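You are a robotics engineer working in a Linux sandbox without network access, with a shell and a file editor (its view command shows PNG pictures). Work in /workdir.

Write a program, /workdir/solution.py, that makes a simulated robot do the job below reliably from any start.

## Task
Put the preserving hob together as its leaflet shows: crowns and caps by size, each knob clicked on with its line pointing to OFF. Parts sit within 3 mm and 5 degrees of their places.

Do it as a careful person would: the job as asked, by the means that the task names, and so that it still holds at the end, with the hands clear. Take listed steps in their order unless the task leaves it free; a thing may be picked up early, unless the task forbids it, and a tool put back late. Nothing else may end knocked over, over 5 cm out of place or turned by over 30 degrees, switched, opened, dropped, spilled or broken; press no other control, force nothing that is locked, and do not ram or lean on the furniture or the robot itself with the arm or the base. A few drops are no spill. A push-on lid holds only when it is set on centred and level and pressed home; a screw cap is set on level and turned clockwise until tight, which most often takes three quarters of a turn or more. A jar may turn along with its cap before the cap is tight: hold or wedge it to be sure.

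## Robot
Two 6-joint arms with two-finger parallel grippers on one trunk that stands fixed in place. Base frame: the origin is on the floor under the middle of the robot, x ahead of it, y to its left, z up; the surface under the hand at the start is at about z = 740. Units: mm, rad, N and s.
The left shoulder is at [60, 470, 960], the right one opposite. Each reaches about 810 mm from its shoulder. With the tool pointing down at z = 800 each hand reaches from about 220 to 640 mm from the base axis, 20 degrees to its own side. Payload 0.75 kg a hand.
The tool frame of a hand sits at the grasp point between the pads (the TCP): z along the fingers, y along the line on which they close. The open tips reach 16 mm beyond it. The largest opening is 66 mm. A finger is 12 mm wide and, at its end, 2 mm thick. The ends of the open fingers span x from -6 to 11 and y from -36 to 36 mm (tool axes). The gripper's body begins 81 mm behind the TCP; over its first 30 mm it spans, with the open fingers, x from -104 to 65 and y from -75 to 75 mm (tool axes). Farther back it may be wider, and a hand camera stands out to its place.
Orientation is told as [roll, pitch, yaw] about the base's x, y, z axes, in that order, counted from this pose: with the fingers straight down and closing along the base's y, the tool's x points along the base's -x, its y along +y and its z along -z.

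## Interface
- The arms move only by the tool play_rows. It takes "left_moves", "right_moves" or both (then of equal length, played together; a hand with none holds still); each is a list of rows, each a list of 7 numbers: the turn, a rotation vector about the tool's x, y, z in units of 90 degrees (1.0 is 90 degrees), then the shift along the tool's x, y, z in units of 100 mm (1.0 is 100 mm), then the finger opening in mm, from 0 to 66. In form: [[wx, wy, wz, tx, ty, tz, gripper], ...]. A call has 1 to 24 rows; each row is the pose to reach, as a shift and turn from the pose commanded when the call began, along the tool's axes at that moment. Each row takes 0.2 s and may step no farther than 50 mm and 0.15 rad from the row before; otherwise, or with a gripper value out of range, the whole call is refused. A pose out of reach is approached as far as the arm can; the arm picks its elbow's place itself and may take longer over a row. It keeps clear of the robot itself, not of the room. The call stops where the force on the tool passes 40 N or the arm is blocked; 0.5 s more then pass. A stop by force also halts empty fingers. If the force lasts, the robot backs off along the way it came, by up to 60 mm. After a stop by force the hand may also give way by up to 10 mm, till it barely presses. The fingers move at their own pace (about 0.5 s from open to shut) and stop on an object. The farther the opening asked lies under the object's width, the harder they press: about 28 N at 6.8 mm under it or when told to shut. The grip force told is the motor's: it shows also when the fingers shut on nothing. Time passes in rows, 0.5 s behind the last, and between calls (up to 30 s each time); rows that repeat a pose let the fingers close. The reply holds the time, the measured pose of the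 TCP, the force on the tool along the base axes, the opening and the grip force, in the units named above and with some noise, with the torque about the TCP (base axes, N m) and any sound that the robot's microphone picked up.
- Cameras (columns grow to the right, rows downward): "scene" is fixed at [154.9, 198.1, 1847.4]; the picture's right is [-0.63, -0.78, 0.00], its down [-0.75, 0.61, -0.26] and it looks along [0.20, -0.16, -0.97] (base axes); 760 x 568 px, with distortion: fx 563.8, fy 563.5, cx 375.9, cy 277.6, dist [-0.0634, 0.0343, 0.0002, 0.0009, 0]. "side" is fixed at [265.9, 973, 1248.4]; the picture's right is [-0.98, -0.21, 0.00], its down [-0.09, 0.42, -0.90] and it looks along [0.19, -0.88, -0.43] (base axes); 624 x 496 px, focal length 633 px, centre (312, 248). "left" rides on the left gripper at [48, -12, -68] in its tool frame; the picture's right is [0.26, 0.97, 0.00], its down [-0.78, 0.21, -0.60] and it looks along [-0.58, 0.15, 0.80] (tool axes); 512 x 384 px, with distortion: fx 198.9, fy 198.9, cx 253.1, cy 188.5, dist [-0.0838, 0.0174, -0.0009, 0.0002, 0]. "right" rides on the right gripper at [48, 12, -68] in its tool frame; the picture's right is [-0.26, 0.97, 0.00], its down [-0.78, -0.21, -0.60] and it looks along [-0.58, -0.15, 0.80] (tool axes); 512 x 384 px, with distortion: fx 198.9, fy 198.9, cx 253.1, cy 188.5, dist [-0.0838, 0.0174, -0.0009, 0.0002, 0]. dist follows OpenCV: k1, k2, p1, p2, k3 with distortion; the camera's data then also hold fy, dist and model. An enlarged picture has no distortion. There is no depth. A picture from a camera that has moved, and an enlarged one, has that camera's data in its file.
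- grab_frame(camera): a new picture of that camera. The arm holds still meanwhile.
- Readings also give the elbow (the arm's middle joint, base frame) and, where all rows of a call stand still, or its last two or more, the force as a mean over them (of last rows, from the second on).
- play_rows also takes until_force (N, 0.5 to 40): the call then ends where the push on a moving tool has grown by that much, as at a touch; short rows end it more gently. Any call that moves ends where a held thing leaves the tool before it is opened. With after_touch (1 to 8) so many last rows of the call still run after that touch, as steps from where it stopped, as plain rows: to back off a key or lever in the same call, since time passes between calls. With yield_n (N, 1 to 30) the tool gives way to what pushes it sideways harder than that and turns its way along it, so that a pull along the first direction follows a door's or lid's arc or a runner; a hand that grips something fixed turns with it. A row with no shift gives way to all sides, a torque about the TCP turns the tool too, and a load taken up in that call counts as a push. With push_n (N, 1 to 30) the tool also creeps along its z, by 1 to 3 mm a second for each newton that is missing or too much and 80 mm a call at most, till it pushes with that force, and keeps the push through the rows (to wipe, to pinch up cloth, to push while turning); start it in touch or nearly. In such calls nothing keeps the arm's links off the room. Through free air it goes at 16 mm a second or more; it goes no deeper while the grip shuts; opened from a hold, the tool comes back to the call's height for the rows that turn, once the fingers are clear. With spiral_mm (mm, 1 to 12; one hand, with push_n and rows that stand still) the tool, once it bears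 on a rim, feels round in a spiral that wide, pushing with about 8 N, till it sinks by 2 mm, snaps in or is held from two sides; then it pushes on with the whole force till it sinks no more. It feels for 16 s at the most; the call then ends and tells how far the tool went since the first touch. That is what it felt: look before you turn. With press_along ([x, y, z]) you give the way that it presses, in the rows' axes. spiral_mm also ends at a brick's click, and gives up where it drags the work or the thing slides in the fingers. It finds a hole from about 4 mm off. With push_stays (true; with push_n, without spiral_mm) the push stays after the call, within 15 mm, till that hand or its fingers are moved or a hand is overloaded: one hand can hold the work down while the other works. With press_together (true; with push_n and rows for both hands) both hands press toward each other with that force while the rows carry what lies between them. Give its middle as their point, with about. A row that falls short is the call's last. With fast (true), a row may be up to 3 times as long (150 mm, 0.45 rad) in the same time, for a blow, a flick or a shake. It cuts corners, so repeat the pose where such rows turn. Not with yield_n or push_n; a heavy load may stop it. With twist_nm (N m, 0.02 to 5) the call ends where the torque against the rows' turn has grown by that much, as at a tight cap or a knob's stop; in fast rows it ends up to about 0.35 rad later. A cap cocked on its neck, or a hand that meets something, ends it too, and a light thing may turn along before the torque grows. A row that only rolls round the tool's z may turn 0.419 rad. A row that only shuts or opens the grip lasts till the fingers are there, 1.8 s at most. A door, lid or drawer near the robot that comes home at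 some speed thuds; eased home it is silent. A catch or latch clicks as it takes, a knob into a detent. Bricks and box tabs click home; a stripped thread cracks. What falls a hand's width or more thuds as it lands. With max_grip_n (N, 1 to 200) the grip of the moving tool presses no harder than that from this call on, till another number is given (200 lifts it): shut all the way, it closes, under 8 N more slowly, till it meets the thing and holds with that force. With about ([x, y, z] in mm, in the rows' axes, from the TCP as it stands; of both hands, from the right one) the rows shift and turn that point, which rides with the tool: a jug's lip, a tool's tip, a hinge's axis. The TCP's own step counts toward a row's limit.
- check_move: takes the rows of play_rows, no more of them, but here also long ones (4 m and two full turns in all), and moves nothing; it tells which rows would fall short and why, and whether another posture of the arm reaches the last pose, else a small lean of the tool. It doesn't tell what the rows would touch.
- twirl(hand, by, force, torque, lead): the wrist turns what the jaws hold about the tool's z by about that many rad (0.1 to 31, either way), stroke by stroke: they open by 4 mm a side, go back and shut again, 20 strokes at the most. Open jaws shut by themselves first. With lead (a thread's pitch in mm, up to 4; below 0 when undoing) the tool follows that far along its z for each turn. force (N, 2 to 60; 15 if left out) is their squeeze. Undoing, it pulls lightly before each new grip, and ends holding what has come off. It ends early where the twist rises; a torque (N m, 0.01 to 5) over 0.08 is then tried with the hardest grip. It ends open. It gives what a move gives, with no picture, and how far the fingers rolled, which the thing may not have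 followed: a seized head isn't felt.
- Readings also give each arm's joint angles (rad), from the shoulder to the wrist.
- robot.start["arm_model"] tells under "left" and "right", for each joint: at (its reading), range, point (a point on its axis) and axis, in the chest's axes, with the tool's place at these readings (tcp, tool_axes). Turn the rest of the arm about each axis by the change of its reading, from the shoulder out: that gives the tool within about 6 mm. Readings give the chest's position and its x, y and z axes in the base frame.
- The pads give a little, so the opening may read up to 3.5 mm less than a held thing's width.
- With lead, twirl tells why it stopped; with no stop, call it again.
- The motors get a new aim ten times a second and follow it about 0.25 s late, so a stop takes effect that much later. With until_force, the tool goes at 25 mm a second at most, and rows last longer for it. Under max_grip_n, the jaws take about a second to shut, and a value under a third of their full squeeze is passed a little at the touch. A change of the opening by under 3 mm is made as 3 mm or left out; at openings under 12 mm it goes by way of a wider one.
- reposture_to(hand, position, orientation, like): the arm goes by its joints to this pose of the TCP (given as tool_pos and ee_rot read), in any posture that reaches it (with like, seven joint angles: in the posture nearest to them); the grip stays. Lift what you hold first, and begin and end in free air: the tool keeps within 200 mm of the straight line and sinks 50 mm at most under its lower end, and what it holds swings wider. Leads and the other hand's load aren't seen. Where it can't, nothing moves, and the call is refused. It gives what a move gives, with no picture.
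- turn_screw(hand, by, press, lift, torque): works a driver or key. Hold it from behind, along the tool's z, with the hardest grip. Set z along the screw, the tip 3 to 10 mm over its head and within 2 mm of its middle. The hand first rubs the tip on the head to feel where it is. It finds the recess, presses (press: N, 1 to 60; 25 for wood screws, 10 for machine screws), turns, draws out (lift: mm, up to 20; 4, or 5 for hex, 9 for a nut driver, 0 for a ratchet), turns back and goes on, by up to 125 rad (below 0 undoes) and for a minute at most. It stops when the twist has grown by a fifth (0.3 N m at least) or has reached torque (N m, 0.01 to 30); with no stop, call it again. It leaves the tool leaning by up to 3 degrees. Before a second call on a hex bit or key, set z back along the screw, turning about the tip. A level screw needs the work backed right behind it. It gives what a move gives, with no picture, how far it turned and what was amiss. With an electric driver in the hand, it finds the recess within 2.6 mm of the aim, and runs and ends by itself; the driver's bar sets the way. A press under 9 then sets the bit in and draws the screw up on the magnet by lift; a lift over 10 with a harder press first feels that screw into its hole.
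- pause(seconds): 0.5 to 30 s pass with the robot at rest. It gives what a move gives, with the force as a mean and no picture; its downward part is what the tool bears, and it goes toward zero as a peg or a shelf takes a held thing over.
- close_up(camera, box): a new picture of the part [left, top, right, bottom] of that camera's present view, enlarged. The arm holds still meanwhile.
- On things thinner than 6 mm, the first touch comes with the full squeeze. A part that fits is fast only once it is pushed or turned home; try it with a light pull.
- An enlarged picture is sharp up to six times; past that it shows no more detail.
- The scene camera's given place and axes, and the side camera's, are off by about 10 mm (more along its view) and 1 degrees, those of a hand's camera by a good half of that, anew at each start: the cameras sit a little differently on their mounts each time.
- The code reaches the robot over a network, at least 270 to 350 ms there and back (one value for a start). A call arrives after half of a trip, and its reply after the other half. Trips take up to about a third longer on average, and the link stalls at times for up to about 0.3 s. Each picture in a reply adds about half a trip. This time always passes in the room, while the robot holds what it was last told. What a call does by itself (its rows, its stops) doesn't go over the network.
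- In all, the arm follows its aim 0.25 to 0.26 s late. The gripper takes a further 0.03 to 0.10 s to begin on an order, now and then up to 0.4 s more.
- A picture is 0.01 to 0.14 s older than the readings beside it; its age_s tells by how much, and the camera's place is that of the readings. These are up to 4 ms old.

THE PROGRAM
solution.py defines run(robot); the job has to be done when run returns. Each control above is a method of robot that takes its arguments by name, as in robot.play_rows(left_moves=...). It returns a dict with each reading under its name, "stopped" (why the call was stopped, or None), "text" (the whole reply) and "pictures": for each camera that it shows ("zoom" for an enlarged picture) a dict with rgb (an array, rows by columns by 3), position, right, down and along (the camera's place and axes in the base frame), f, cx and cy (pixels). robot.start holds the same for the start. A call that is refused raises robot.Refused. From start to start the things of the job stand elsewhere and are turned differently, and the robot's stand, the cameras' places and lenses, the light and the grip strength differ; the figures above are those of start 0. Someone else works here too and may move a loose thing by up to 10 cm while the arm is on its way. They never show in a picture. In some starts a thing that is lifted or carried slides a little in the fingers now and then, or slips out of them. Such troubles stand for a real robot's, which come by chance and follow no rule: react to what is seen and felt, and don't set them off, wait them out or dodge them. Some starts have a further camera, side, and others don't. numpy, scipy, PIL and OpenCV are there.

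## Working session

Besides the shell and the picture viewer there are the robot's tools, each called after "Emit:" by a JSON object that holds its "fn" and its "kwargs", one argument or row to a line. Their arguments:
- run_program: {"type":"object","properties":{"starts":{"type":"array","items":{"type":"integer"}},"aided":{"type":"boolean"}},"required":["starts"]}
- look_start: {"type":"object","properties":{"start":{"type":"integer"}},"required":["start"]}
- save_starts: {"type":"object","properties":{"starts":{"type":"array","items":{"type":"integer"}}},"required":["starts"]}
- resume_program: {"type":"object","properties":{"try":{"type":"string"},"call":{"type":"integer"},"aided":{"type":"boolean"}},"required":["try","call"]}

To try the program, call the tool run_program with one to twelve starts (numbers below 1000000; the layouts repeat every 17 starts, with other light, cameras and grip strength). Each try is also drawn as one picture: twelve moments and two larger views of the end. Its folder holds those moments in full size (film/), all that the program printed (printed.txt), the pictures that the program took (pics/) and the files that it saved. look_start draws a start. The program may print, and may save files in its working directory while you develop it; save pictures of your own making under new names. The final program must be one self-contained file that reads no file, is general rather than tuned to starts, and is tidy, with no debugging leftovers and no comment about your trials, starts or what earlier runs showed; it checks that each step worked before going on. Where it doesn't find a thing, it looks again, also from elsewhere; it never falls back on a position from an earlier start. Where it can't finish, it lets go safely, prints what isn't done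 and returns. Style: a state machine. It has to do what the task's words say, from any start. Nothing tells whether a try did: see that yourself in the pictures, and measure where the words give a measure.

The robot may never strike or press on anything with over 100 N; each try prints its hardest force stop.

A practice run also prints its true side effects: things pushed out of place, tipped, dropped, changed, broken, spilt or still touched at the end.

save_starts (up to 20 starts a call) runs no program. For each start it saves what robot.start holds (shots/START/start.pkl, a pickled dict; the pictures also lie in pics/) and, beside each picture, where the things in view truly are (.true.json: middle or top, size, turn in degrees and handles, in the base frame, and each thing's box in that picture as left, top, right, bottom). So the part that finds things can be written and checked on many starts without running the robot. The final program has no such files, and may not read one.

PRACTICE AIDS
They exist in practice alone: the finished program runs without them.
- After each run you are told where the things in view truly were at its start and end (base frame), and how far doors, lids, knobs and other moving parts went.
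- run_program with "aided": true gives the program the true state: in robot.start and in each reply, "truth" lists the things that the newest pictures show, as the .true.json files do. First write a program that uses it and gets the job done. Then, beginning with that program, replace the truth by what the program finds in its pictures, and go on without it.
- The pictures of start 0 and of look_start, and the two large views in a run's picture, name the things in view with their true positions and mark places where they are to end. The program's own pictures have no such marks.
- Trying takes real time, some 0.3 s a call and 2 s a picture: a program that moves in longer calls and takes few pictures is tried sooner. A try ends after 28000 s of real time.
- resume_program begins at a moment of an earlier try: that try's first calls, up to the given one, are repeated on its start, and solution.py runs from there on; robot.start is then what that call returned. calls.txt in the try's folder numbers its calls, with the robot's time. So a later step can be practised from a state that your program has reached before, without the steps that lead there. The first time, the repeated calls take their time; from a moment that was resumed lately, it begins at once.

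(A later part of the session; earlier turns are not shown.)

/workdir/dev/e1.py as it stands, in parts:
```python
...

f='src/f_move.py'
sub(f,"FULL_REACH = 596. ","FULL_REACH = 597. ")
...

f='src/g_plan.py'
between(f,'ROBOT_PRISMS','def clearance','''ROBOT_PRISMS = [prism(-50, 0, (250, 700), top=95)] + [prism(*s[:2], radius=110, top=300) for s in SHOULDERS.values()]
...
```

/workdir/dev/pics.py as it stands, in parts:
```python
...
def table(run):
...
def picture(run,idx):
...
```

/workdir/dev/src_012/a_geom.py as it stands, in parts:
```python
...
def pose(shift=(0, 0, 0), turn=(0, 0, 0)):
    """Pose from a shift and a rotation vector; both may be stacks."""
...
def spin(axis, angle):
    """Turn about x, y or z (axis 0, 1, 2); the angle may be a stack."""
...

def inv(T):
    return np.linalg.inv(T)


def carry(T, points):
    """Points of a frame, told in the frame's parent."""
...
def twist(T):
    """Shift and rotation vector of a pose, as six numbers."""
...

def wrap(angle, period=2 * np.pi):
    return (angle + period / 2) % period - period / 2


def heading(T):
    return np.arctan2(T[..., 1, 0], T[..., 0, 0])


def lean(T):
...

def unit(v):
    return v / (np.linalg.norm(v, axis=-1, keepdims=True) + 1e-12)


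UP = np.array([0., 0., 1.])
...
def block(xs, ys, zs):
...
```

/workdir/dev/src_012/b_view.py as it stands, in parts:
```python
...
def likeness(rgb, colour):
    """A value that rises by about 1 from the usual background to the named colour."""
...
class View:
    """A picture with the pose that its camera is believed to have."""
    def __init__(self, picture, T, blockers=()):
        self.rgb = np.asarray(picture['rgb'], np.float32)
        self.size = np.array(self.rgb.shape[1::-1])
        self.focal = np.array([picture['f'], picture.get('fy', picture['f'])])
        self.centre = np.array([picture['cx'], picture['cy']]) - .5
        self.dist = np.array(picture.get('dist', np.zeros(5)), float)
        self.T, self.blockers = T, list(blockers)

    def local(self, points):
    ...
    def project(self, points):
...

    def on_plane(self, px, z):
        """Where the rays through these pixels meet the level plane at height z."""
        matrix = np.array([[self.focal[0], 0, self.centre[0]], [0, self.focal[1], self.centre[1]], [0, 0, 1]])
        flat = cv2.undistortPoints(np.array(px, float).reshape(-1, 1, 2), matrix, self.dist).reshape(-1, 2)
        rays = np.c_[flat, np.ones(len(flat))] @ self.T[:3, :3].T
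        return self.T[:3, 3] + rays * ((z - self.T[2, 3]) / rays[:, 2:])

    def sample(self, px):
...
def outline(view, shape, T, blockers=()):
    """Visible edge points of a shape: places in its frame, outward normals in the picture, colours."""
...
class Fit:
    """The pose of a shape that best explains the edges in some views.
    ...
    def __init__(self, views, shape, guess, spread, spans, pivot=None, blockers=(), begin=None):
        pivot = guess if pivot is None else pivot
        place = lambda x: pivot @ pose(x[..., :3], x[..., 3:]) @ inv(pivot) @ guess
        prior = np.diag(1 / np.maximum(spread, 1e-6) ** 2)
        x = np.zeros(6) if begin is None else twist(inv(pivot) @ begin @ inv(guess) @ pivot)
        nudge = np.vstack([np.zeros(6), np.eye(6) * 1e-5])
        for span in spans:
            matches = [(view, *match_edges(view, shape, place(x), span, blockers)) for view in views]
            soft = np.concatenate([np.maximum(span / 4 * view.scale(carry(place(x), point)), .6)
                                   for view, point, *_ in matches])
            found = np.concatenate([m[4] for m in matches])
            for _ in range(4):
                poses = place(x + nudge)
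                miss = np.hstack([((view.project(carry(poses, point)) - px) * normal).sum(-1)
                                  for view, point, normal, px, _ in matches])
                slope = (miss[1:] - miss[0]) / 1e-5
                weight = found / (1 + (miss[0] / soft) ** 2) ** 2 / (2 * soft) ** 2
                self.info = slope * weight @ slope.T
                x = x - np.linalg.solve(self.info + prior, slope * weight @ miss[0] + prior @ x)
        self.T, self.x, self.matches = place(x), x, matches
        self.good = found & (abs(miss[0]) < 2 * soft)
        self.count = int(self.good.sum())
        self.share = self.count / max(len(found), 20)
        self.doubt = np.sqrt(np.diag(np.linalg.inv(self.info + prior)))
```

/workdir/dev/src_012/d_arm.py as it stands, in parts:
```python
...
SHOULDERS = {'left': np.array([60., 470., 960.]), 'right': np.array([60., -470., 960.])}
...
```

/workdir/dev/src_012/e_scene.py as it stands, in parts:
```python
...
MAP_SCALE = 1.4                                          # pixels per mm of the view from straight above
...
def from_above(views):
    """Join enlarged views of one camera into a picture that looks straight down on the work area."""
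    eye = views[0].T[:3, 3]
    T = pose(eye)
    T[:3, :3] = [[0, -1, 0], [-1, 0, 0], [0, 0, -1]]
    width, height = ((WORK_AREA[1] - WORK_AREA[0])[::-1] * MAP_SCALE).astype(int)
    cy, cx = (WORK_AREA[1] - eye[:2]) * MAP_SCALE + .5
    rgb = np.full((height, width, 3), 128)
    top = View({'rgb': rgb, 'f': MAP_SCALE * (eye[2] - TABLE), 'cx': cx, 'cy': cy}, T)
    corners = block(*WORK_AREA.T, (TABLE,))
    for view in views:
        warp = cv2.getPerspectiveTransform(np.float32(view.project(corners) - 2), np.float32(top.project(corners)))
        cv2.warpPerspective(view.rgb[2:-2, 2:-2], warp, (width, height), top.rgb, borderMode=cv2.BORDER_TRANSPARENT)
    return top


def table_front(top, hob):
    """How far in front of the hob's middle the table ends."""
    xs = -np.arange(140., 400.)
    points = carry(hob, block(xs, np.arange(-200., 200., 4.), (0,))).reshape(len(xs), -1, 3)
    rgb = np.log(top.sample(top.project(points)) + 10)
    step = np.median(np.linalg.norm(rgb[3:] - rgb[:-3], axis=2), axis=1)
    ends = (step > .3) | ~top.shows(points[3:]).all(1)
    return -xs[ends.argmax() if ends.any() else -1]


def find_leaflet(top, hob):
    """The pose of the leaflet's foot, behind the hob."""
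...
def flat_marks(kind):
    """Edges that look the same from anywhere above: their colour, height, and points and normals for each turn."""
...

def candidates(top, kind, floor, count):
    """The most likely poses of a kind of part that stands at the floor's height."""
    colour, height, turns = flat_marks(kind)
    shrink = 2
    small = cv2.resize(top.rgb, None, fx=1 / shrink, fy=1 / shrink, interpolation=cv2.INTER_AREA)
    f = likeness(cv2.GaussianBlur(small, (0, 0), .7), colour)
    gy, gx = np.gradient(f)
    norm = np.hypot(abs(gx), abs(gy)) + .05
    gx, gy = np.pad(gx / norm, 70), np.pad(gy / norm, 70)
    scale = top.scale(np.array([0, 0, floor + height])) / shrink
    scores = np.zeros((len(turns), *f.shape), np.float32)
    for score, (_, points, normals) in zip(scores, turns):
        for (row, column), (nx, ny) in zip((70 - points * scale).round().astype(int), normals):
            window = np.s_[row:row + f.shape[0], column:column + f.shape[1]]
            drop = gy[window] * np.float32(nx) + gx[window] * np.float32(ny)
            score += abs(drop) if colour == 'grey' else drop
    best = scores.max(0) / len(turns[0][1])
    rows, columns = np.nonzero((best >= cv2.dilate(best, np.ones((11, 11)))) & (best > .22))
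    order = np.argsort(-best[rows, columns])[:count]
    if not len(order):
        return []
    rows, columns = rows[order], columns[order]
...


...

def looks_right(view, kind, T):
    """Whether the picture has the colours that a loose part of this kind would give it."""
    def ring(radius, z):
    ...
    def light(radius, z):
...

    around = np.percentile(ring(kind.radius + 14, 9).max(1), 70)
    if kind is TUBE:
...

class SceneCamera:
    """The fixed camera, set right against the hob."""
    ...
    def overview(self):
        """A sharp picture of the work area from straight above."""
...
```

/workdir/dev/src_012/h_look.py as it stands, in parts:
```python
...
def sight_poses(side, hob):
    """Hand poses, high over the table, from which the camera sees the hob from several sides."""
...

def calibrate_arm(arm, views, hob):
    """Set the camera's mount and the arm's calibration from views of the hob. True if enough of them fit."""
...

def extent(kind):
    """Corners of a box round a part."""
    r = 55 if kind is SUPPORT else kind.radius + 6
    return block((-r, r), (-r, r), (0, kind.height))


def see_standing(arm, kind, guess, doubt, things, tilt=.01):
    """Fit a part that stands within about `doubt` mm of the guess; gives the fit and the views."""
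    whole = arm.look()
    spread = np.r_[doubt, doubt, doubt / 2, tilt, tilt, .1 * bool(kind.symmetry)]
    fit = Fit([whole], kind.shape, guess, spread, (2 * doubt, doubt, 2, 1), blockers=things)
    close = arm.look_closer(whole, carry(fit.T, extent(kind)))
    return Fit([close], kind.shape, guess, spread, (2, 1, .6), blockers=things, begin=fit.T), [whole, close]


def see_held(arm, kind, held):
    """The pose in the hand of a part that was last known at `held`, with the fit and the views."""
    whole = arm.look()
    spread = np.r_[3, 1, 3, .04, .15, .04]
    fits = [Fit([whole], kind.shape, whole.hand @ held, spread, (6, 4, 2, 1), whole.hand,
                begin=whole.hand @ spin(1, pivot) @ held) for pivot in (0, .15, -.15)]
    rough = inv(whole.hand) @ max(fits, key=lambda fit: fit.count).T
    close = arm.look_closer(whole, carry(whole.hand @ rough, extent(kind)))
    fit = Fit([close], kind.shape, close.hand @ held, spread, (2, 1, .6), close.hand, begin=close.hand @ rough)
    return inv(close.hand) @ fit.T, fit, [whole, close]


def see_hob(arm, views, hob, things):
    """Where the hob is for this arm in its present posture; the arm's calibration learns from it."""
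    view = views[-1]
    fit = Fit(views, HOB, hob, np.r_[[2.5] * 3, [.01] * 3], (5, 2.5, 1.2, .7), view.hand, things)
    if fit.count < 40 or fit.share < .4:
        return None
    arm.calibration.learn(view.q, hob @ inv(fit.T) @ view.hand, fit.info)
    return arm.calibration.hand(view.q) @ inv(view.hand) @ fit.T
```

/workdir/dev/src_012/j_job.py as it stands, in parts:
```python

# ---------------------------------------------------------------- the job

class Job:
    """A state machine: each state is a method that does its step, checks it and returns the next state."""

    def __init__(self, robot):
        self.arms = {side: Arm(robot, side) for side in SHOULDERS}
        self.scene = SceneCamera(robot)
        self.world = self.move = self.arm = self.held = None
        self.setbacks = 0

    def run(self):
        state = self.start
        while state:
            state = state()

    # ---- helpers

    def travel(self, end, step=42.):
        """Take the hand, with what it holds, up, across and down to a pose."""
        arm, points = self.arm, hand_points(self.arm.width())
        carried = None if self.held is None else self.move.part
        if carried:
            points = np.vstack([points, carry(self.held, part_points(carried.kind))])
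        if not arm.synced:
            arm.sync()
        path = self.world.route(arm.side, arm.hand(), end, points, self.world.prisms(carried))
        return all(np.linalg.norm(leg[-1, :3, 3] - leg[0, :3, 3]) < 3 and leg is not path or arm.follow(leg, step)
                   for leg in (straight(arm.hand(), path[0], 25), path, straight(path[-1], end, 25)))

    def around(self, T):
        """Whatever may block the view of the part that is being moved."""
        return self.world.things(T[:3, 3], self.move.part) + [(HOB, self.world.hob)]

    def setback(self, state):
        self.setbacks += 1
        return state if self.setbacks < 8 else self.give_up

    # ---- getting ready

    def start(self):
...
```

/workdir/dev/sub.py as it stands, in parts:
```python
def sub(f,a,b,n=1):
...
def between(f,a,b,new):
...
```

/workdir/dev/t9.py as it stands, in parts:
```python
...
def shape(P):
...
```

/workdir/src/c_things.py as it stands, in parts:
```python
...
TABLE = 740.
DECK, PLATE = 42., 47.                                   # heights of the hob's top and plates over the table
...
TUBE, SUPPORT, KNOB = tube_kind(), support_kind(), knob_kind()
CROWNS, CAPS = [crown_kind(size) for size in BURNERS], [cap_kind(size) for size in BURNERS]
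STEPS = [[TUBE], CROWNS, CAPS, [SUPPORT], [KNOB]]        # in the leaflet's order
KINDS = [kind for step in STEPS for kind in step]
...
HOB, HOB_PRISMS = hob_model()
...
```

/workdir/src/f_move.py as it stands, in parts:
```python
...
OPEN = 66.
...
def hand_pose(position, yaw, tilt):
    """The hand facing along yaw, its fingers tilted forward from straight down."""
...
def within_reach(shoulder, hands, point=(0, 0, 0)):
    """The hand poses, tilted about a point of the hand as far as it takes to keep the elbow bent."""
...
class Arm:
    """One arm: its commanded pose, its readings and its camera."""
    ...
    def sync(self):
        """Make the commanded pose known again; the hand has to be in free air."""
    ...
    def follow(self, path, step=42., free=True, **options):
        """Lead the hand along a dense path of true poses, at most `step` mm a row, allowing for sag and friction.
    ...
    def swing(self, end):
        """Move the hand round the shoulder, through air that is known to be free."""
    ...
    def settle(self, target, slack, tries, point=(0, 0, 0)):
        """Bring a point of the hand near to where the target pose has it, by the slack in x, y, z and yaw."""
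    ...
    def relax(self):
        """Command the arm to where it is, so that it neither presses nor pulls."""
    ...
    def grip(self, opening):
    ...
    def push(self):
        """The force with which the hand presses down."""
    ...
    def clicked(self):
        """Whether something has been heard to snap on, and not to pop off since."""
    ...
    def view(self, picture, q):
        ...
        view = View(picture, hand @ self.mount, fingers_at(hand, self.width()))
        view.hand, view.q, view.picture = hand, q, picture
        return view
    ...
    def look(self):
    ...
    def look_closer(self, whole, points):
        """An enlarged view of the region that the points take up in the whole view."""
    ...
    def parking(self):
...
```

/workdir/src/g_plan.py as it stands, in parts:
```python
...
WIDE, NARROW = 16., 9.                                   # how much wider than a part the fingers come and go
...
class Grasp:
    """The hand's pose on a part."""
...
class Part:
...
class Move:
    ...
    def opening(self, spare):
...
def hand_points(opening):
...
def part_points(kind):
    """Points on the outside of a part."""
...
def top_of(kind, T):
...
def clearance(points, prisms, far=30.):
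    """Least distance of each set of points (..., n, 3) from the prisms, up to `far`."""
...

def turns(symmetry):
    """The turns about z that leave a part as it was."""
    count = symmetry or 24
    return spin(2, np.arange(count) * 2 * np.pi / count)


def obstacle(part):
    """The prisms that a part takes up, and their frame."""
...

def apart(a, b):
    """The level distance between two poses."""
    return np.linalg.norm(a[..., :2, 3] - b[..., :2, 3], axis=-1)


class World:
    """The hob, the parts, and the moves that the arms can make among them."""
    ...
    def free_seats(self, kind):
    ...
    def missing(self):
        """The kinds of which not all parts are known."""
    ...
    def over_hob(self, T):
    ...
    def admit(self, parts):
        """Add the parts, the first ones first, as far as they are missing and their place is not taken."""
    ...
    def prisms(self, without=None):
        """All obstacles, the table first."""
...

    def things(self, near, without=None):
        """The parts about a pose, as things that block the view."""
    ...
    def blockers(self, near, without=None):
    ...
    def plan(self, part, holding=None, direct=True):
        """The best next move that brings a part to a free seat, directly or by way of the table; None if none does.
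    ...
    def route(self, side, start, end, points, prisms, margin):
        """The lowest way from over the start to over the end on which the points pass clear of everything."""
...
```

```bash
cd /workdir/dev; cat > e2.py <<'E'
from sub import *
f='src/b_view.py'
sub(f,'''    def on_plane(self, px, z):
        """Where the rays through these pixels meet the level plane at height z."""
        matrix = np.array([[self.focal[0], 0, self.centre[0]], [0, self.focal[1], self.centre[1]], [0, 0, 1]])
        flat = cv2.undistortPoints(np.array(px, float).reshape(-1, 1, 2), matrix, self.dist).reshape(-1, 2)
''','''    def on_plane(self, px, z):
        """Where the rays through these pixels meet the level plane at height z."""
        flat = cv2.undistortPoints(np.array(px, float).reshape(-1, 1, 2), self.matrix, self.dist).reshape(-1, 2)
''')
sub(f,'''        self.dist = np.array(picture.get''','''        self.matrix = np.array([[self.focal[0], 0, self.centre[0]], [0, self.focal[1], self.centre[1]], [0, 0, 1]])
        self.dist = np.array(picture.get''')
sub(f,'''        self.T, self.blockers = T, list(blockers)
''','''        self.picture, self.T, self.blockers = picture, T, list(blockers)
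''')

f='src/e_scene.py'
between(f,"    top = View({'rgb': rgb,",'def table_front','''    top = View({'rgb': rgb, 'f': MAP_SCALE * (eye[2] - TABLE), 'cx': cx, 'cy': cy}, T, views[0].blockers)
    for view in views:
        warp = top.matrix @ T[:3, :3].T @ view.T[:3, :3] @ inv(view.matrix) @ [[1, 0, 2], [0, 1, 2], [0, 0, 1]]
        cv2.warpPerspective(view.rgb[2:-2, 2:-2], warp, (width, height), top.rgb, borderMode=cv2.BORDER_TRANSPARENT)
    return top


''')
between(f,'def candidates','def looks_right','''def slopes(rgb, colour):
    """The gradient of the likeness to a colour, cut off at length 1."""
    gy, gx = np.gradient(likeness(cv2.GaussianBlur(rgb, (0, 0), .7), colour))
    return np.array([gx, gy]) / (np.hypot(abs(gx), abs(gy)) + .05)


def shrunk(view, factor):
    return cv2.resize(view.rgb, None, fx=1 / factor, fy=1 / factor, interpolation=cv2.INTER_AREA)


def candidates(top, kind, count):
    """The most likely poses of a kind of part that stands on the table."""
    colour, height, hypotheses = flat_marks(kind)
    small = shrunk(top, 2)
    gx, gy = np.pad(slopes(small, colour), ((0, 0), (70, 70), (70, 70)))
    scale = top.scale((TABLE + height) * UP) / 2
    scores = np.zeros((len(hypotheses), *small.shape[:2]), np.float32)
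    for score, (_, points, normals) in zip(scores, hypotheses):
        for (row, column), (nx, ny) in zip((70 - points * scale).round().astype(int), normals):
            window = np.s_[row:row + small.shape[0], column:column + small.shape[1]]
            drop = gy[window] * np.float32(nx) + gx[window] * np.float32(ny)
            score += abs(drop) if colour == 'grey' else drop
    best = scores.max(0) / len(hypotheses[0][1])
    rows, columns = np.nonzero((best >= cv2.dilate(best, np.ones((11, 11)))) & (best > .22))
    order = np.argsort(-best[rows, columns])[:count]
    return [pose((*top.on_plane((2 * column + .5, 2 * row + .5), TABLE + height)[0, :2], TABLE),
                 (0, 0, hypotheses[scores[:, row, column].argmax()][0]))
            for row, column in zip(rows[order], columns[order])]


def knob_turn(view, T, count):
    """Of so many turns of the knob's pose, the one whose line lies on the brightest stripe of its top."""
    turned = T @ turns(count)
    stripe = block((6, 8, 10, 12, 14), (0,), (KNOB.height,))
    return turned[view.sample(view.project(carry(turned, stripe))).min(2).mean(1).argmax()]


''')
between(f,'''    around = np.percentile(ring''','class SceneCamera','''    def brass(radius, z):
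        return np.median(likeness(ring(radius, z), 'brass'))

    around = np.percentile(ring(kind.radius + 14, 9).max(1), 70)
    if kind is TUBE:
        return brass(7.5, 43) > brass(25, 43) + .1 and light(2.5, 43) < .7 * light(7.5, 43)
    if kind in CROWNS:
        return light(6, 25) < .8 * light(17, 25) and light(17, 25) > .55 * around
    return kind is SUPPORT or light(.75 * kind.radius, 13.5) < .68 * around


def fit_standing(view, kind, guess, things):
    """Fit a part that stands level near the guess."""
    spread = np.r_[4, 4, 0, 0, 0, .1 * bool(kind.symmetry)]
    if kind is KNOB:
        guess = knob_turn(view, Fit([view], kind.shape[:1], guess, spread * (1, 1, 1, 1, 1, 0), (4, 2)).T, 72)
    return Fit([view], kind.shape, guess, spread, (5 if kind is TUBE else 3, 2, 2), blockers=things)


def standing_parts(top, world):
    """Parts of the missing kinds that stand on the table, the surest first."""
    found = []
    for kind in world.missing():
        for guess in candidates(top, kind, 12):
            if not world.over_hob(guess):
                fit = fit_standing(top, kind, guess, [(HOB, world.hob)])
                if fit.share > kind.least_share and looks_right(top, kind, fit.T):
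                    found.append((fit.share, Part(kind, fit.T)))
    return [part for _, part in sorted(found, key=lambda entry: -entry[0])]


def stands_there(top, part, world):
    """Whether the picture shows the part as it is believed to stand."""
    fit = fit_standing(top, part.kind, part.T, world.blockers(part.T, part))
    turned = abs(heading(inv(part.T) @ fit.T))
    return fit.share > part.kind.least_share and apart(fit.T, part.T) < 3 and turned < .09


def attitudes(kind):
    """The ways in which a part may have come to lie."""
    leans = (0, 14, 28) if kind is SUPPORT else (0, 20, 90, 132, 180) if kind is KNOB else (0, 20, 90, 180)
    twists = np.arange(0, 90, 15) if kind is SUPPORT else np.arange(0, 360, 45) if kind is KNOB else [0]
    return [spin(2, np.radians(way)) @ spin(1, np.radians(angle)) @ spin(2, np.radians(turn))
            for angle in leans for turn in twists
            for way in (range(0, 360, 20 if angle == 90 and not kind.symmetry else 45) if angle % 180 else [0])]


def find_fallen(view, kind, px, reach, world, without=None):
    """The best fit of a part that lies in any way within `reach` mm of what the view shows at a pixel."""
    floor = world.floor(view.on_plane(px, TABLE + DECK)[0], without)
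    middle = view.on_plane(px, floor + kind.height / 2)[0]
    things, factor = world.blockers(pose(middle), without), max(1., 1.5 * view.scale(middle))
    small = shrunk(view, factor)
    slope = {piece.colour: slopes(small, piece.colour) for piece in kind.shape if piece.colour}
    steps = np.arange(-reach, reach + 1, 1.5)
    shifts = block(steps, steps, (0,)) @ view.T[:3, :3].T
    guesses = []
    for z in {floor, min(floor, TABLE + DECK)}:
        for T in attitudes(kind):
            points = carry(T, part_points(kind))
            centre = (points.max(0) + points.min(0)) / 2
            height = z + centre[2] - points[:, 2].min()
            place = view.on_plane(px, height)[0]
            T = pose(place - centre) @ T
            point, normal, colours = outline(view, kind.shape, T)
            moved = view.project(place + shifts) - px
            score = np.zeros(len(shifts))
            some = slice(None, None, len(point) // 50 + 1)
            for at, (nx, ny), colour in zip(view.project(carry(T, point[some])), normal[some], colours[some]):
                column, row = np.clip((at + moved + .5) / factor, 0, np.array(small.shape[1::-1]) - 1).astype(int).T
                drop = -nx * slope[colour][0, row, column] - ny * slope[colour][1, row, column]
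                score += abs(drop) if colour == 'grey' else drop
            shift = view.on_plane(px + moved[score.argmax()], height)[0] - place
            guesses.append((score.max() / max(len(point[some]), 20), pose(shift) @ T))
    guesses.sort(key=lambda guess: -guess[0])
    spread = np.r_[[5] * 3, .15, .15, .2 * bool(kind.symmetry)]
    fits = [Fit([view], kind.shape, T, spread, (4, 2.5, 1.5, 1), blockers=things) for _, T in guesses[:10]]
    return max(fits, key=Fit.merit)


def fallen_parts(top, before, world):
    """Parts of the missing kinds that lie where the picture has changed, the surest first."""
    now, then = (np.log(cv2.GaussianBlur(view.rgb, (0, 0), 2) + 20) for view in (top, before))
    change = now - then - np.median(now - then, axis=(0, 1))
    changed = cv2.morphologyEx((abs(change).max(2) > .15).astype(np.uint8), cv2.MORPH_CLOSE, np.ones((9, 9)))
    _, _, boxes, _ = cv2.connectedComponentsWithStats(changed)
    near = cv2.dilate(changed, np.ones((9, 9)))
    found = []
    for left, upper, width, height, area in sorted(boxes[1:], key=lambda box: -box[4])[:8]:
        for kind in world.missing() if area > 150 * MAP_SCALE ** 2 else ():
            reach = np.clip(max(width, height) / MAP_SCALE / 2 - kind.radius / 2, 10, 70)
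            fit = find_fallen(top, kind, np.array([left + width / 2, upper + height / 2]), reach, world)
            column, row = np.clip(top.project(carry(fit.T, fit.points)), 0, top.size - 1).astype(int).T
            if fit.share > .5 and near[row, column].mean() > .6:
                found.append((fit.merit(), Part(kind, fit.T)))
    return [part for _, part in sorted(found, key=lambda entry: -entry[0])]


''')
f='src/b_view.py'
sub(f,'''        self.doubt = np.sqrt(np.diag(np.linalg.inv(self.info + prior)))
''','''        self.points = np.vstack([m[1] for m in matches])[self.good]
        self.doubt = np.sqrt(np.diag(np.linalg.inv(self.info + prior)))

    def merit(self):
        return self.count * self.share ** 2
''')
f='src/f_move.py'
sub(f,"view.hand, view.q, view.picture = hand, q, picture","view.hand, view.q = hand, q")
f='src/g_plan.py'
between(f,'def turns(symmetry)','def obstacle','')
between(f,'def apart(a, b)','class World','')
sub(f,'''    def things(self, near''','''    def floor(self, point, without=None):
        """The height of whatever is below a point."""
        return max(row[-1] for row in self.prisms(without) if clearance(np.array([[*point[:2], 0]]), [row]) < 1)

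    def things(self, near''')
f='src/a_geom.py'
sub(f,'''def inv(T):''','''def turns(symmetry):
    """So many equal turns about z; a fair number of them for 0."""
    count = symmetry or 24
    return spin(2, np.arange(count) * 2 * np.pi / count)


def inv(T):''')
sub(f,'''def unit(v):''','''def apart(a, b):
    """The level distance between two poses."""
    return np.linalg.norm(a[..., :2, 3] - b[..., :2, 3], axis=-1)


def unit(v):''')
between(f,'def wrap','def heading','''def wrap(angle, period=2 * np.pi):
    return (angle + period / 2) % period - period / 2


''')

f='src/h_look.py'
between(f,'def calibrate_arm','def calibrate_arm','''def search_poses(side):
    """Hand poses from which the camera sees the arm's half of the table from close above."""
    shoulder = SHOULDERS[side]
    bearings = np.sign(shoulder[1]) * np.radians([15, -20, -55])
    return [hand_pose((*(shoulder[:2] + radius * np.array([np.cos(bearing), np.sin(bearing)])), TABLE + 200),
                      bearing, np.radians(tilt))
            for radius, tilt, way in ((330, -12, 1), (500, 0, -1)) for bearing in bearings[::way]]


''')
between(f,'def extent','def see_hob','''def extent(kind):
    """Corners of a box round a part."""
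    r = 55 if kind is SUPPORT else kind.radius + 6
    return block((-r, r), (-r, r), (0, kind.height))


def see_part(arm, world, part, guess, doubt, tilt):
    """Fit a part that is within about `doubt` mm and `tilt` rad of the guess, or else lies in any way near it.

    Gives the fit and the views."""
    kind, things, whole = part.kind, world.blockers(guess, part), arm.look()
    spread = np.r_[doubt, doubt, doubt / 2, tilt, tilt, .1 * bool(kind.symmetry)]
    fit = Fit([whole], kind.shape, guess, spread, (2 * doubt, doubt, 2, 1), blockers=things)
    close = arm.look_closer(whole, carry(fit.T, extent(kind)))
    fit = Fit([close], kind.shape, guess, spread, (2, 1, .6), blockers=things, begin=fit.T)
    if fit.share < .65:
        guess = find_fallen(whole, kind, whole.project(carry(guess, [kind.height / 2 * UP])[0]), 30, world, part).T
        closer = arm.look_closer(whole, carry(guess, extent(kind)))
        spread = np.r_[3, 3, 3, .1, .1, .1 * bool(kind.symmetry)]
        other = Fit([closer], kind.shape, guess, spread, (3, 2, 1, .6), blockers=things)
        if other.share > fit.share + .1:
            fit, close = other, closer
    if kind is KNOB:
        fit.T = knob_turn(close, fit.T, 2)
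    return fit, [whole, close]


def see_held(arm, kind, held, things=()):
    """The pose in the hand of a part that was last known at `held`, with the fit and the views."""
    def best(view, begins, spans):
        fits = [Fit([view], kind.shape, view.hand @ held, np.r_[3, 1, 3, .04, .2, .04], spans, view.hand, things,
                    view.hand @ begin) for begin in begins]
        fit = max(fits, key=Fit.merit)
        return inv(view.hand) @ fit.T, fit

    whole = arm.look()
    rough, fit = best(whole, spin(1, [0, .15, -.15]) @ held, (6, 4, 2, 1))
    if fit.share < .6:
        rough, fit = best(whole, [rough, *spin(1, [.35, -.35, .6, -.6, .9, -.9]) @ held], (6, 4, 2, 1))
    close = arm.look_closer(whole, carry(whole.hand @ rough, extent(kind)))
    return *best(close, [rough, held], (3, 2, 1, .6)), [whole, close]


''')
open('/workdir/src/j_job.py','w').write('''

# ---------------------------------------------------------------- the job

MOST_SETBACKS = 25      # in the whole job
MOST_TRIES = 4          # at placing a part without gripping it anew


class Job:
    """A state machine: each state is a method that does its step, checks it and returns the next state."""

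    def __init__(self, robot):
        self.robot = robot
        self.arms = {side: Arm(robot, side) for side in SHOULDERS}
        self.scene = SceneCamera(robot)
        self.world = None
        self.top = None             # the newest view from above
        self.before = None          # the last one in which no part was missing
        self.step = STEPS[0]        # the step of the leaflet that is in hand
        self.doubted = []           # seated parts that need a closer look
        self.searched = False       # whether the hand cameras have looked for what is missing
        self.move = None
        self.held = None            # the part's pose in the hand
        self.aim = None             # the move's target as the moving arm sees it
        self.tries = self.setbacks = 0

    def run(self):
        state = self.start
        while state:
            try:
                state = state()
            except self.robot.Refused:
                state = self.setback(self.let_go if self.move else self.start)

    # ---- helpers

    @property
    def arm(self):
        return self.arms[self.move.side]

    @property
    def kind(self):
        return self.move.part.kind

    def setback(self, state):
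        self.setbacks += 1
        return state if self.setbacks < MOST_SETBACKS else self.give_up

    def travel(self, arm, end, step=42.):
        """Take a hand, with what it holds, up, across and down to a pose."""
        points, carried, margin = hand_points(max(arm.width(), arm.opening)), None, 16
        if self.held is not None:
            points = np.vstack([points, carry(self.held, part_points(self.kind))])
            carried, margin = self.move.part, 16 + 10 * self.tries
        if not arm.synced:
            arm.sync()
        path = self.world.route(arm.side, arm.hand(), end, points, self.world.prisms(carried), margin)
        if path[0, 2, 3] - arm.hand()[2, 3] > 3 and not arm.shift(path[0], step):
            return False
        return arm.follow(path, step) and (path[-1, 2, 3] - end[2, 3] < 3 or arm.shift(end, step))

    def park(self, but=None):
        for arm in self.arms.values():
            for _ in range(3):
                if arm is not but and apart(arm.hand(), arm.parking()) > 30:
                    self.travel(arm, arm.parking())

    def above(self, T, margin):
        """The hand's pose that has the fingertips by a margin higher than the part at T, ready to grasp it."""
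        hand = T @ self.move.grasp.T
        return pose((top_of(self.kind, T) + margin - hand[2, 3]) * UP) @ hand

    def over(self, height, aside=(0, 0)):
        """The hand's pose that has the held part at a height over its target."""
        hand = pose((*aside, height)) @ self.aim @ inv(self.held)
        return within_reach(self.arm.shoulder(), hand, self.held[:3, 3])

    def height(self):
        """Of the held part over its target."""
        return (self.arm.hand() @ self.held - self.aim)[2, 3]

    def holding(self):
        return self.arm.opening == 0 and -5 < self.arm.width() - self.move.grasp.grip.width < 2.5

    def pivoted(self):
        """Whether the part has turned in the hand since the move was planned."""
        return np.linalg.norm(twist(self.held @ self.move.grasp.T)[3:]) > .1

    def look_at_held(self):
        """Bring the part's pose in the hand up to date, as far as it can be seen. Gives the fit and the views."""
        held, fit, views = see_held(self.arm, self.kind, self.held, self.world.blockers(self.arm.hand(), self.move.part))
        if fit.share > .5:
            self.held = held
        return fit, views

    def measure(self, fit, views):
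        """Find the target in the views; gives the pose of the fitted part in the target's frame."""
        move, world = self.move, self.world
        on_hand = inv(views[-1].hand) @ fit.T
        hob = see_hob(self.arm, views, world.hob, world.things(move.target, move.part) + [(self.kind.shape, fit.T)])
        self.aim = move.target if hob is None else hob @ inv(world.hob) @ move.target
        return inv(self.aim) @ self.arm.calibration.hand(views[-1].q) @ on_hand

    def sink(self, start, floor, aside=(0, 0)):
        """Lower the held part step by step until it is at the floor's height or rests on something."""
        goal = start
        while goal > floor - 3:
            goal = max(min(goal, self.height()) - 7, floor - 3)
            if not self.arm.shift(self.over(goal, aside), 4, free=False):
                return False
            if self.height() > max(goal + 3.5, floor + 4):
                break
        return True

    # ---- getting ready

    def start(self):
        """Take both arms out of the scene camera's sight."""
        for arm in self.arms.values():
            arm.sync()
            if not arm.swing(arm.parking()):
                return self.setback(self.start)
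        return self.find_hob

    def find_hob(self):
        hob = self.scene.calibrate()
        if hob is None:
            return self.setback(self.find_hob)
        top = self.scene.overview()
        self.world = World(self.arms, hob, find_leaflet(top, hob), table_front(top, hob))
        return self.calibrate

    def calibrate(self):
        """Let each hand camera see the hob from several sides, to learn where the hands truly are."""
        for arm in self.arms.values():
            views = []
            for end in sight_poses(arm.side, self.world.hob):
                arm.swing(pose(-5 * (self.setbacks % 4) * UP) @ end)
                views.append(arm.look())
            done = calibrate_arm(arm, views, self.world.hob)
            arm.swing(arm.parking())
            if not done:
                return self.setback(self.calibrate)
        return self.survey

    # ---- keeping track of the parts

    def survey(self):
        """Find the loose parts anew with the scene camera."""
        self.park()
        world, self.top = self.world, self.scene.overview()
        known, world.parts = world.loose(), [part for part in world.parts if part.seat is not None]
        world.admit(standing_parts(self.top, world))
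        for part in world.loose():
            part.relays = max([other.relays for other in known if apart(other.T, part.T) < 20], default=0)
        world.admit(known)
        if world.missing() and self.before:
            world.admit(fallen_parts(self.top, self.before, world))
        if not world.missing():
            self.before, self.searched = self.top, False
        return self.choose

    def search(self):
        """Look for missing parts from close above with the hand cameras."""
        world, self.searched = self.world, True
        for arm in self.arms.values():
            self.park(but=arm)
            arm.opening = OPEN
            for end in search_poses(arm.side):
                if world.missing() and self.travel(arm, end):
                    whole = arm.look()
                    top = from_above([arm.look_closer(whole, whole.on_plane([(20, 0), (490, 280)], TABLE))])
                    world.admit(standing_parts(top, world))
        world.phantoms = []
        return self.survey

    def choose(self):
        """Pick the easiest move of the leaflet's present step; a part that has been moved before goes first."""
        world = self.world
        step = next((step for step in STEPS if any(world.free_seats(kind) for kind in step)), None)
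        if step is not self.step:
            self.step = step
            return self.verify
        if step is None:
            return None
        if world.missing() and not self.searched:
            return self.search
        loose = [part for part in world.loose() if part.kind in step]
        for parts in ([part for part in loose if part.relays or lean(part.T) > .15 or world.over_hob(part.T)], loose):
            moves = [move for move in map(world.plan, parts) if move]
            if moves:
                self.move, self.tries = min(moves, key=lambda move: move.cost), 0
                return self.approach
        self.searched = False
        self.setbacks += 4
        return self.setback(self.survey)

    def verify(self):
        """Between the steps, see that all seated parts that show from above are still in place."""
        seated = [part for part in self.world.parts if part.seat is not None]
        covered = lambda part: part.kind in [TUBE] + CROWNS and any(
            apart(other.T, part.T) < 10 and other.T[2, 3] > part.T[2, 3] for other in seated)
        self.doubted = [part for part in seated if not covered(part) and not stands_there(self.top, part, self.world)]
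        return self.review

    def review(self):
        """Take a hand camera to the next seated part that is in doubt."""
        if not self.doubted:
            self.park()
            return self.choose
        self.move = self.doubted.pop().move
        self.park(but=self.arm)
        self.aim = self.move.target
        hand = self.aim @ self.move.grasp.T
        self.travel(self.arm, pose((TABLE + DECK + SUPPORT.height + 22 - hand[2, 3]) * UP) @ hand)
        return self.inspect

    # ---- moving one part

    def approach(self):
        """Bring the open hand over the part and find it from there, twice."""
        move, arm, world = self.move, self.arm, self.world
        self.park(but=arm)
        arm.opening = move.opening(WIDE)
        tilt = .01 if lean(move.source) < .03 else .08
        for margin, doubt in ((48, 6), (20, 3)):
            if not (self.travel(arm, self.above(move.source, margin)) if doubt > 3
                    else arm.shift(self.above(move.source, margin))):
                return self.setback(self.survey)
            fit, _ = see_part(arm, world, move.part, move.source, doubt, tilt)
            if fit.share < .5:
                world.parts.remove(move.part)
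                world.phantoms.append(move.part)
                return self.setback(self.survey)
            change = twist(inv(move.source) @ fit.T)
            if np.linalg.norm(change[:3]) > 10 or np.linalg.norm(change[3:]) > .15:
                move.part.T = fit.T
                return self.setback(self.choose)
            move.source = fit.T
        return self.grasp

    def grasp(self):
        """Go down round the part, shut the fingers, lift it and see how it sits in them."""
        move, arm = self.move, self.arm
        hand = move.source @ move.grasp.T
        if not (arm.settle(self.above(move.source, 6), (1.3, 1.3, 3, .02), 5) and arm.shift(hand, 10, free=False)):
            return self.setback(self.let_go)
        if arm.hand()[2, 3] - hand[2, 3] > 6 or not arm.settle(hand, (1.4, 1.4, 1.6, .03), 4):
            return self.setback(self.let_go)
        held = inv(arm.hand()) @ move.source
        self.held = pose((0, -carry(held, [move.grasp.grip.point])[0, 1], 0)) @ held
        arm.grip(0)
        arm.heard = ''
        if not self.holding():
            return self.setback(self.let_go)
        if not arm.shift(pose((30 if self.kind is SUPPORT else 20) * UP) @ hand, 10):
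            return self.mishap
        self.look_at_held()
        return self.transport

    def transport(self):
        if self.pivoted():
            return self.replan
        self.aim = self.move.target
        return self.align if self.travel(self.arm, self.over(self.kind.depth + 16), 32) else self.mishap

    def replan(self):
        """Choose the target anew for the part as it now sits in the hand; after too many tries, on the table."""
        move = self.move
        move.grasp = Grasp(inv(self.held), move.grasp.grip)
        other = self.world.plan(move.part, holding=move, direct=self.tries < MOST_TRIES)
        if other is None:
            move.target, move.seat = move.source, None
        self.move = other or move
        return self.transport

    def align(self):
        """Over the target, see both the part in the hand and the hob."""
        self.measure(*self.look_at_held())
        return self.replan if self.pivoted() else self.lower

    def lower(self):
        """Let the part sink onto its target; where it catches on a rim, lift it a little and try again."""
        arm, seated = self.arm, self.move.seat is not None
        depth, floor = (self.kind.depth, self.kind.let_go) if seated else (0, 0)
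        rim = depth
        for hop in range(5):
            aside = .5 * (hop > 1) * np.array([np.cos(2.1 * hop), np.sin(2.1 * hop)])
            if not (arm.shift(self.over(rim + (6 if hop else 9)), 10)
                    and arm.settle(self.over(rim + 3.5, aside), (.8, .8, 1.5, .015), 3, self.held[:3, 3])
                    and self.sink(rim + 2, floor, aside) and self.holding()):
                return self.mishap
            if self.height() < floor + (4.2 if seated else 8):
                return self.check if seated else self.release
            rim = min(depth, self.height())
        return self.back_off

    def check(self):
        """Before letting go, see that the part is in its seat."""
        held = self.held
        fit, views = self.look_at_held()
        off = self.measure(fit, views)
        middle = carry(off, [self.kind.height / 2 * UP])[0]
        if fit.share > .6 and (np.linalg.norm(middle[:2]) > 3.5 or off[2, 3] > self.kind.let_go + 4.5):
            return self.back_off
        self.held = held
        return self.press if self.kind is KNOB else self.release

    def press(self):
        """Push the knob down until it clicks."""
        arm = self.arm
        for depth in np.arange(10, 60, 4):
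            if arm.clicked() or arm.push() > 33 or not arm.shift(self.over(-depth), 5, free=False):
                break
        arm.relax()
        return self.release if arm.clicked() else self.tug

    def tug(self):
        """Without a click, a light pull tells whether the knob is fast."""
        height = self.height()
        if not (self.arm.shift(self.over(height + 8), 4, free=False) and self.holding()):
            return self.mishap
        if self.height() > height + 3.5:
            return self.back_off
        self.arm.relax()
        return self.release

    def release(self):
        move, part = self.move, self.move.part
        self.arm.grip(move.opening(NARROW))
        self.held = None
        part.T, part.seat, part.move = move.target, move.seat, move
        part.relays += move.seat is None
        self.arm.shift(pose((self.above(self.aim, 18) - self.arm.hand())[2, 3] * UP) @ self.arm.hand(), 15)
        return self.survey if move.seat is None else self.inspect

    def inspect(self):
        """With the hand clear, measure how the part sits; one that is amiss counts as loose again."""
        part, world = self.move.part, self.world
        self.arm.grip(OPEN)
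        fit, views = see_part(self.arm, world, part, self.aim, 3, .04)
        off = self.measure(fit, views)
        turned = abs(wrap(heading(off), 2 * np.pi / part.kind.symmetry)) if part.kind.symmetry else 0
        tilted = lean(off) > (.03 if part.kind is SUPPORT else .075)
        if fit.share < .5:
            world.parts.remove(part)
            return self.setback(self.survey)
        if part.seat is None or np.linalg.norm(off[:2, 3]) > 2.7 or abs(off[2, 3] - .5) > 2.2 or tilted or turned > .07:
            part.T, part.seat = self.move.target @ off, None
            return self.setback(self.choose)
        return self.review if self.doubted else self.survey

    # ---- when a step has not worked

    def back_off(self):
        """Lift the part off its target for another try."""
        self.arm.shift(self.over(self.kind.depth + 14), 10)
        return self.retry(self.align) if self.holding() else self.mishap

    def mishap(self):
        """A move was stopped or blocked: go on if the part is still in the hand."""
        if not self.holding():
            return self.setback(self.let_go)
        self.arm.shift(pose(20 * UP) @ self.arm.hand(), 10)
        self.look_at_held()
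        return self.retry(self.transport)

    def retry(self, state):
        self.tries += 1
        if self.tries > MOST_TRIES + 2:
            return self.setback(self.let_go)
        return self.setback(self.replan) if self.tries == MOST_TRIES else state

    def free_hand(self):
        """Set down whatever the hand holds, right where it is, open the fingers and rise."""
        arm = self.arm
        if self.held is not None and self.holding():
            self.aim = arm.hand() @ self.held
            self.sink(0, TABLE - carry(self.aim, part_points(self.kind))[:, 2].min())
        if self.held is not None and self.move.part in self.world.parts:
            self.world.parts.remove(self.move.part)
        self.held = None
        arm.grip(self.move.opening(WIDE))
        arm.shift(pose(35 * UP) @ arm.hand(), 15)

    def let_go(self):
        self.free_hand()
        return self.survey

    def give_up(self):
        try:
            if self.move:
                self.free_hand()
                self.park()
        except self.robot.Refused:
            print('The arms could not be taken clear.')
        for kind in KINDS:
            count = len(self.world.free_seats(kind) if self.world else kind.seats)
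            if count:
                print(f'Not done: {count} x {kind.name} not in place.')


def run(robot):
    Job(robot).run()
''')
E
python3 e2.py && python3 -c "from lib import *"
```

```text
(no output)
```

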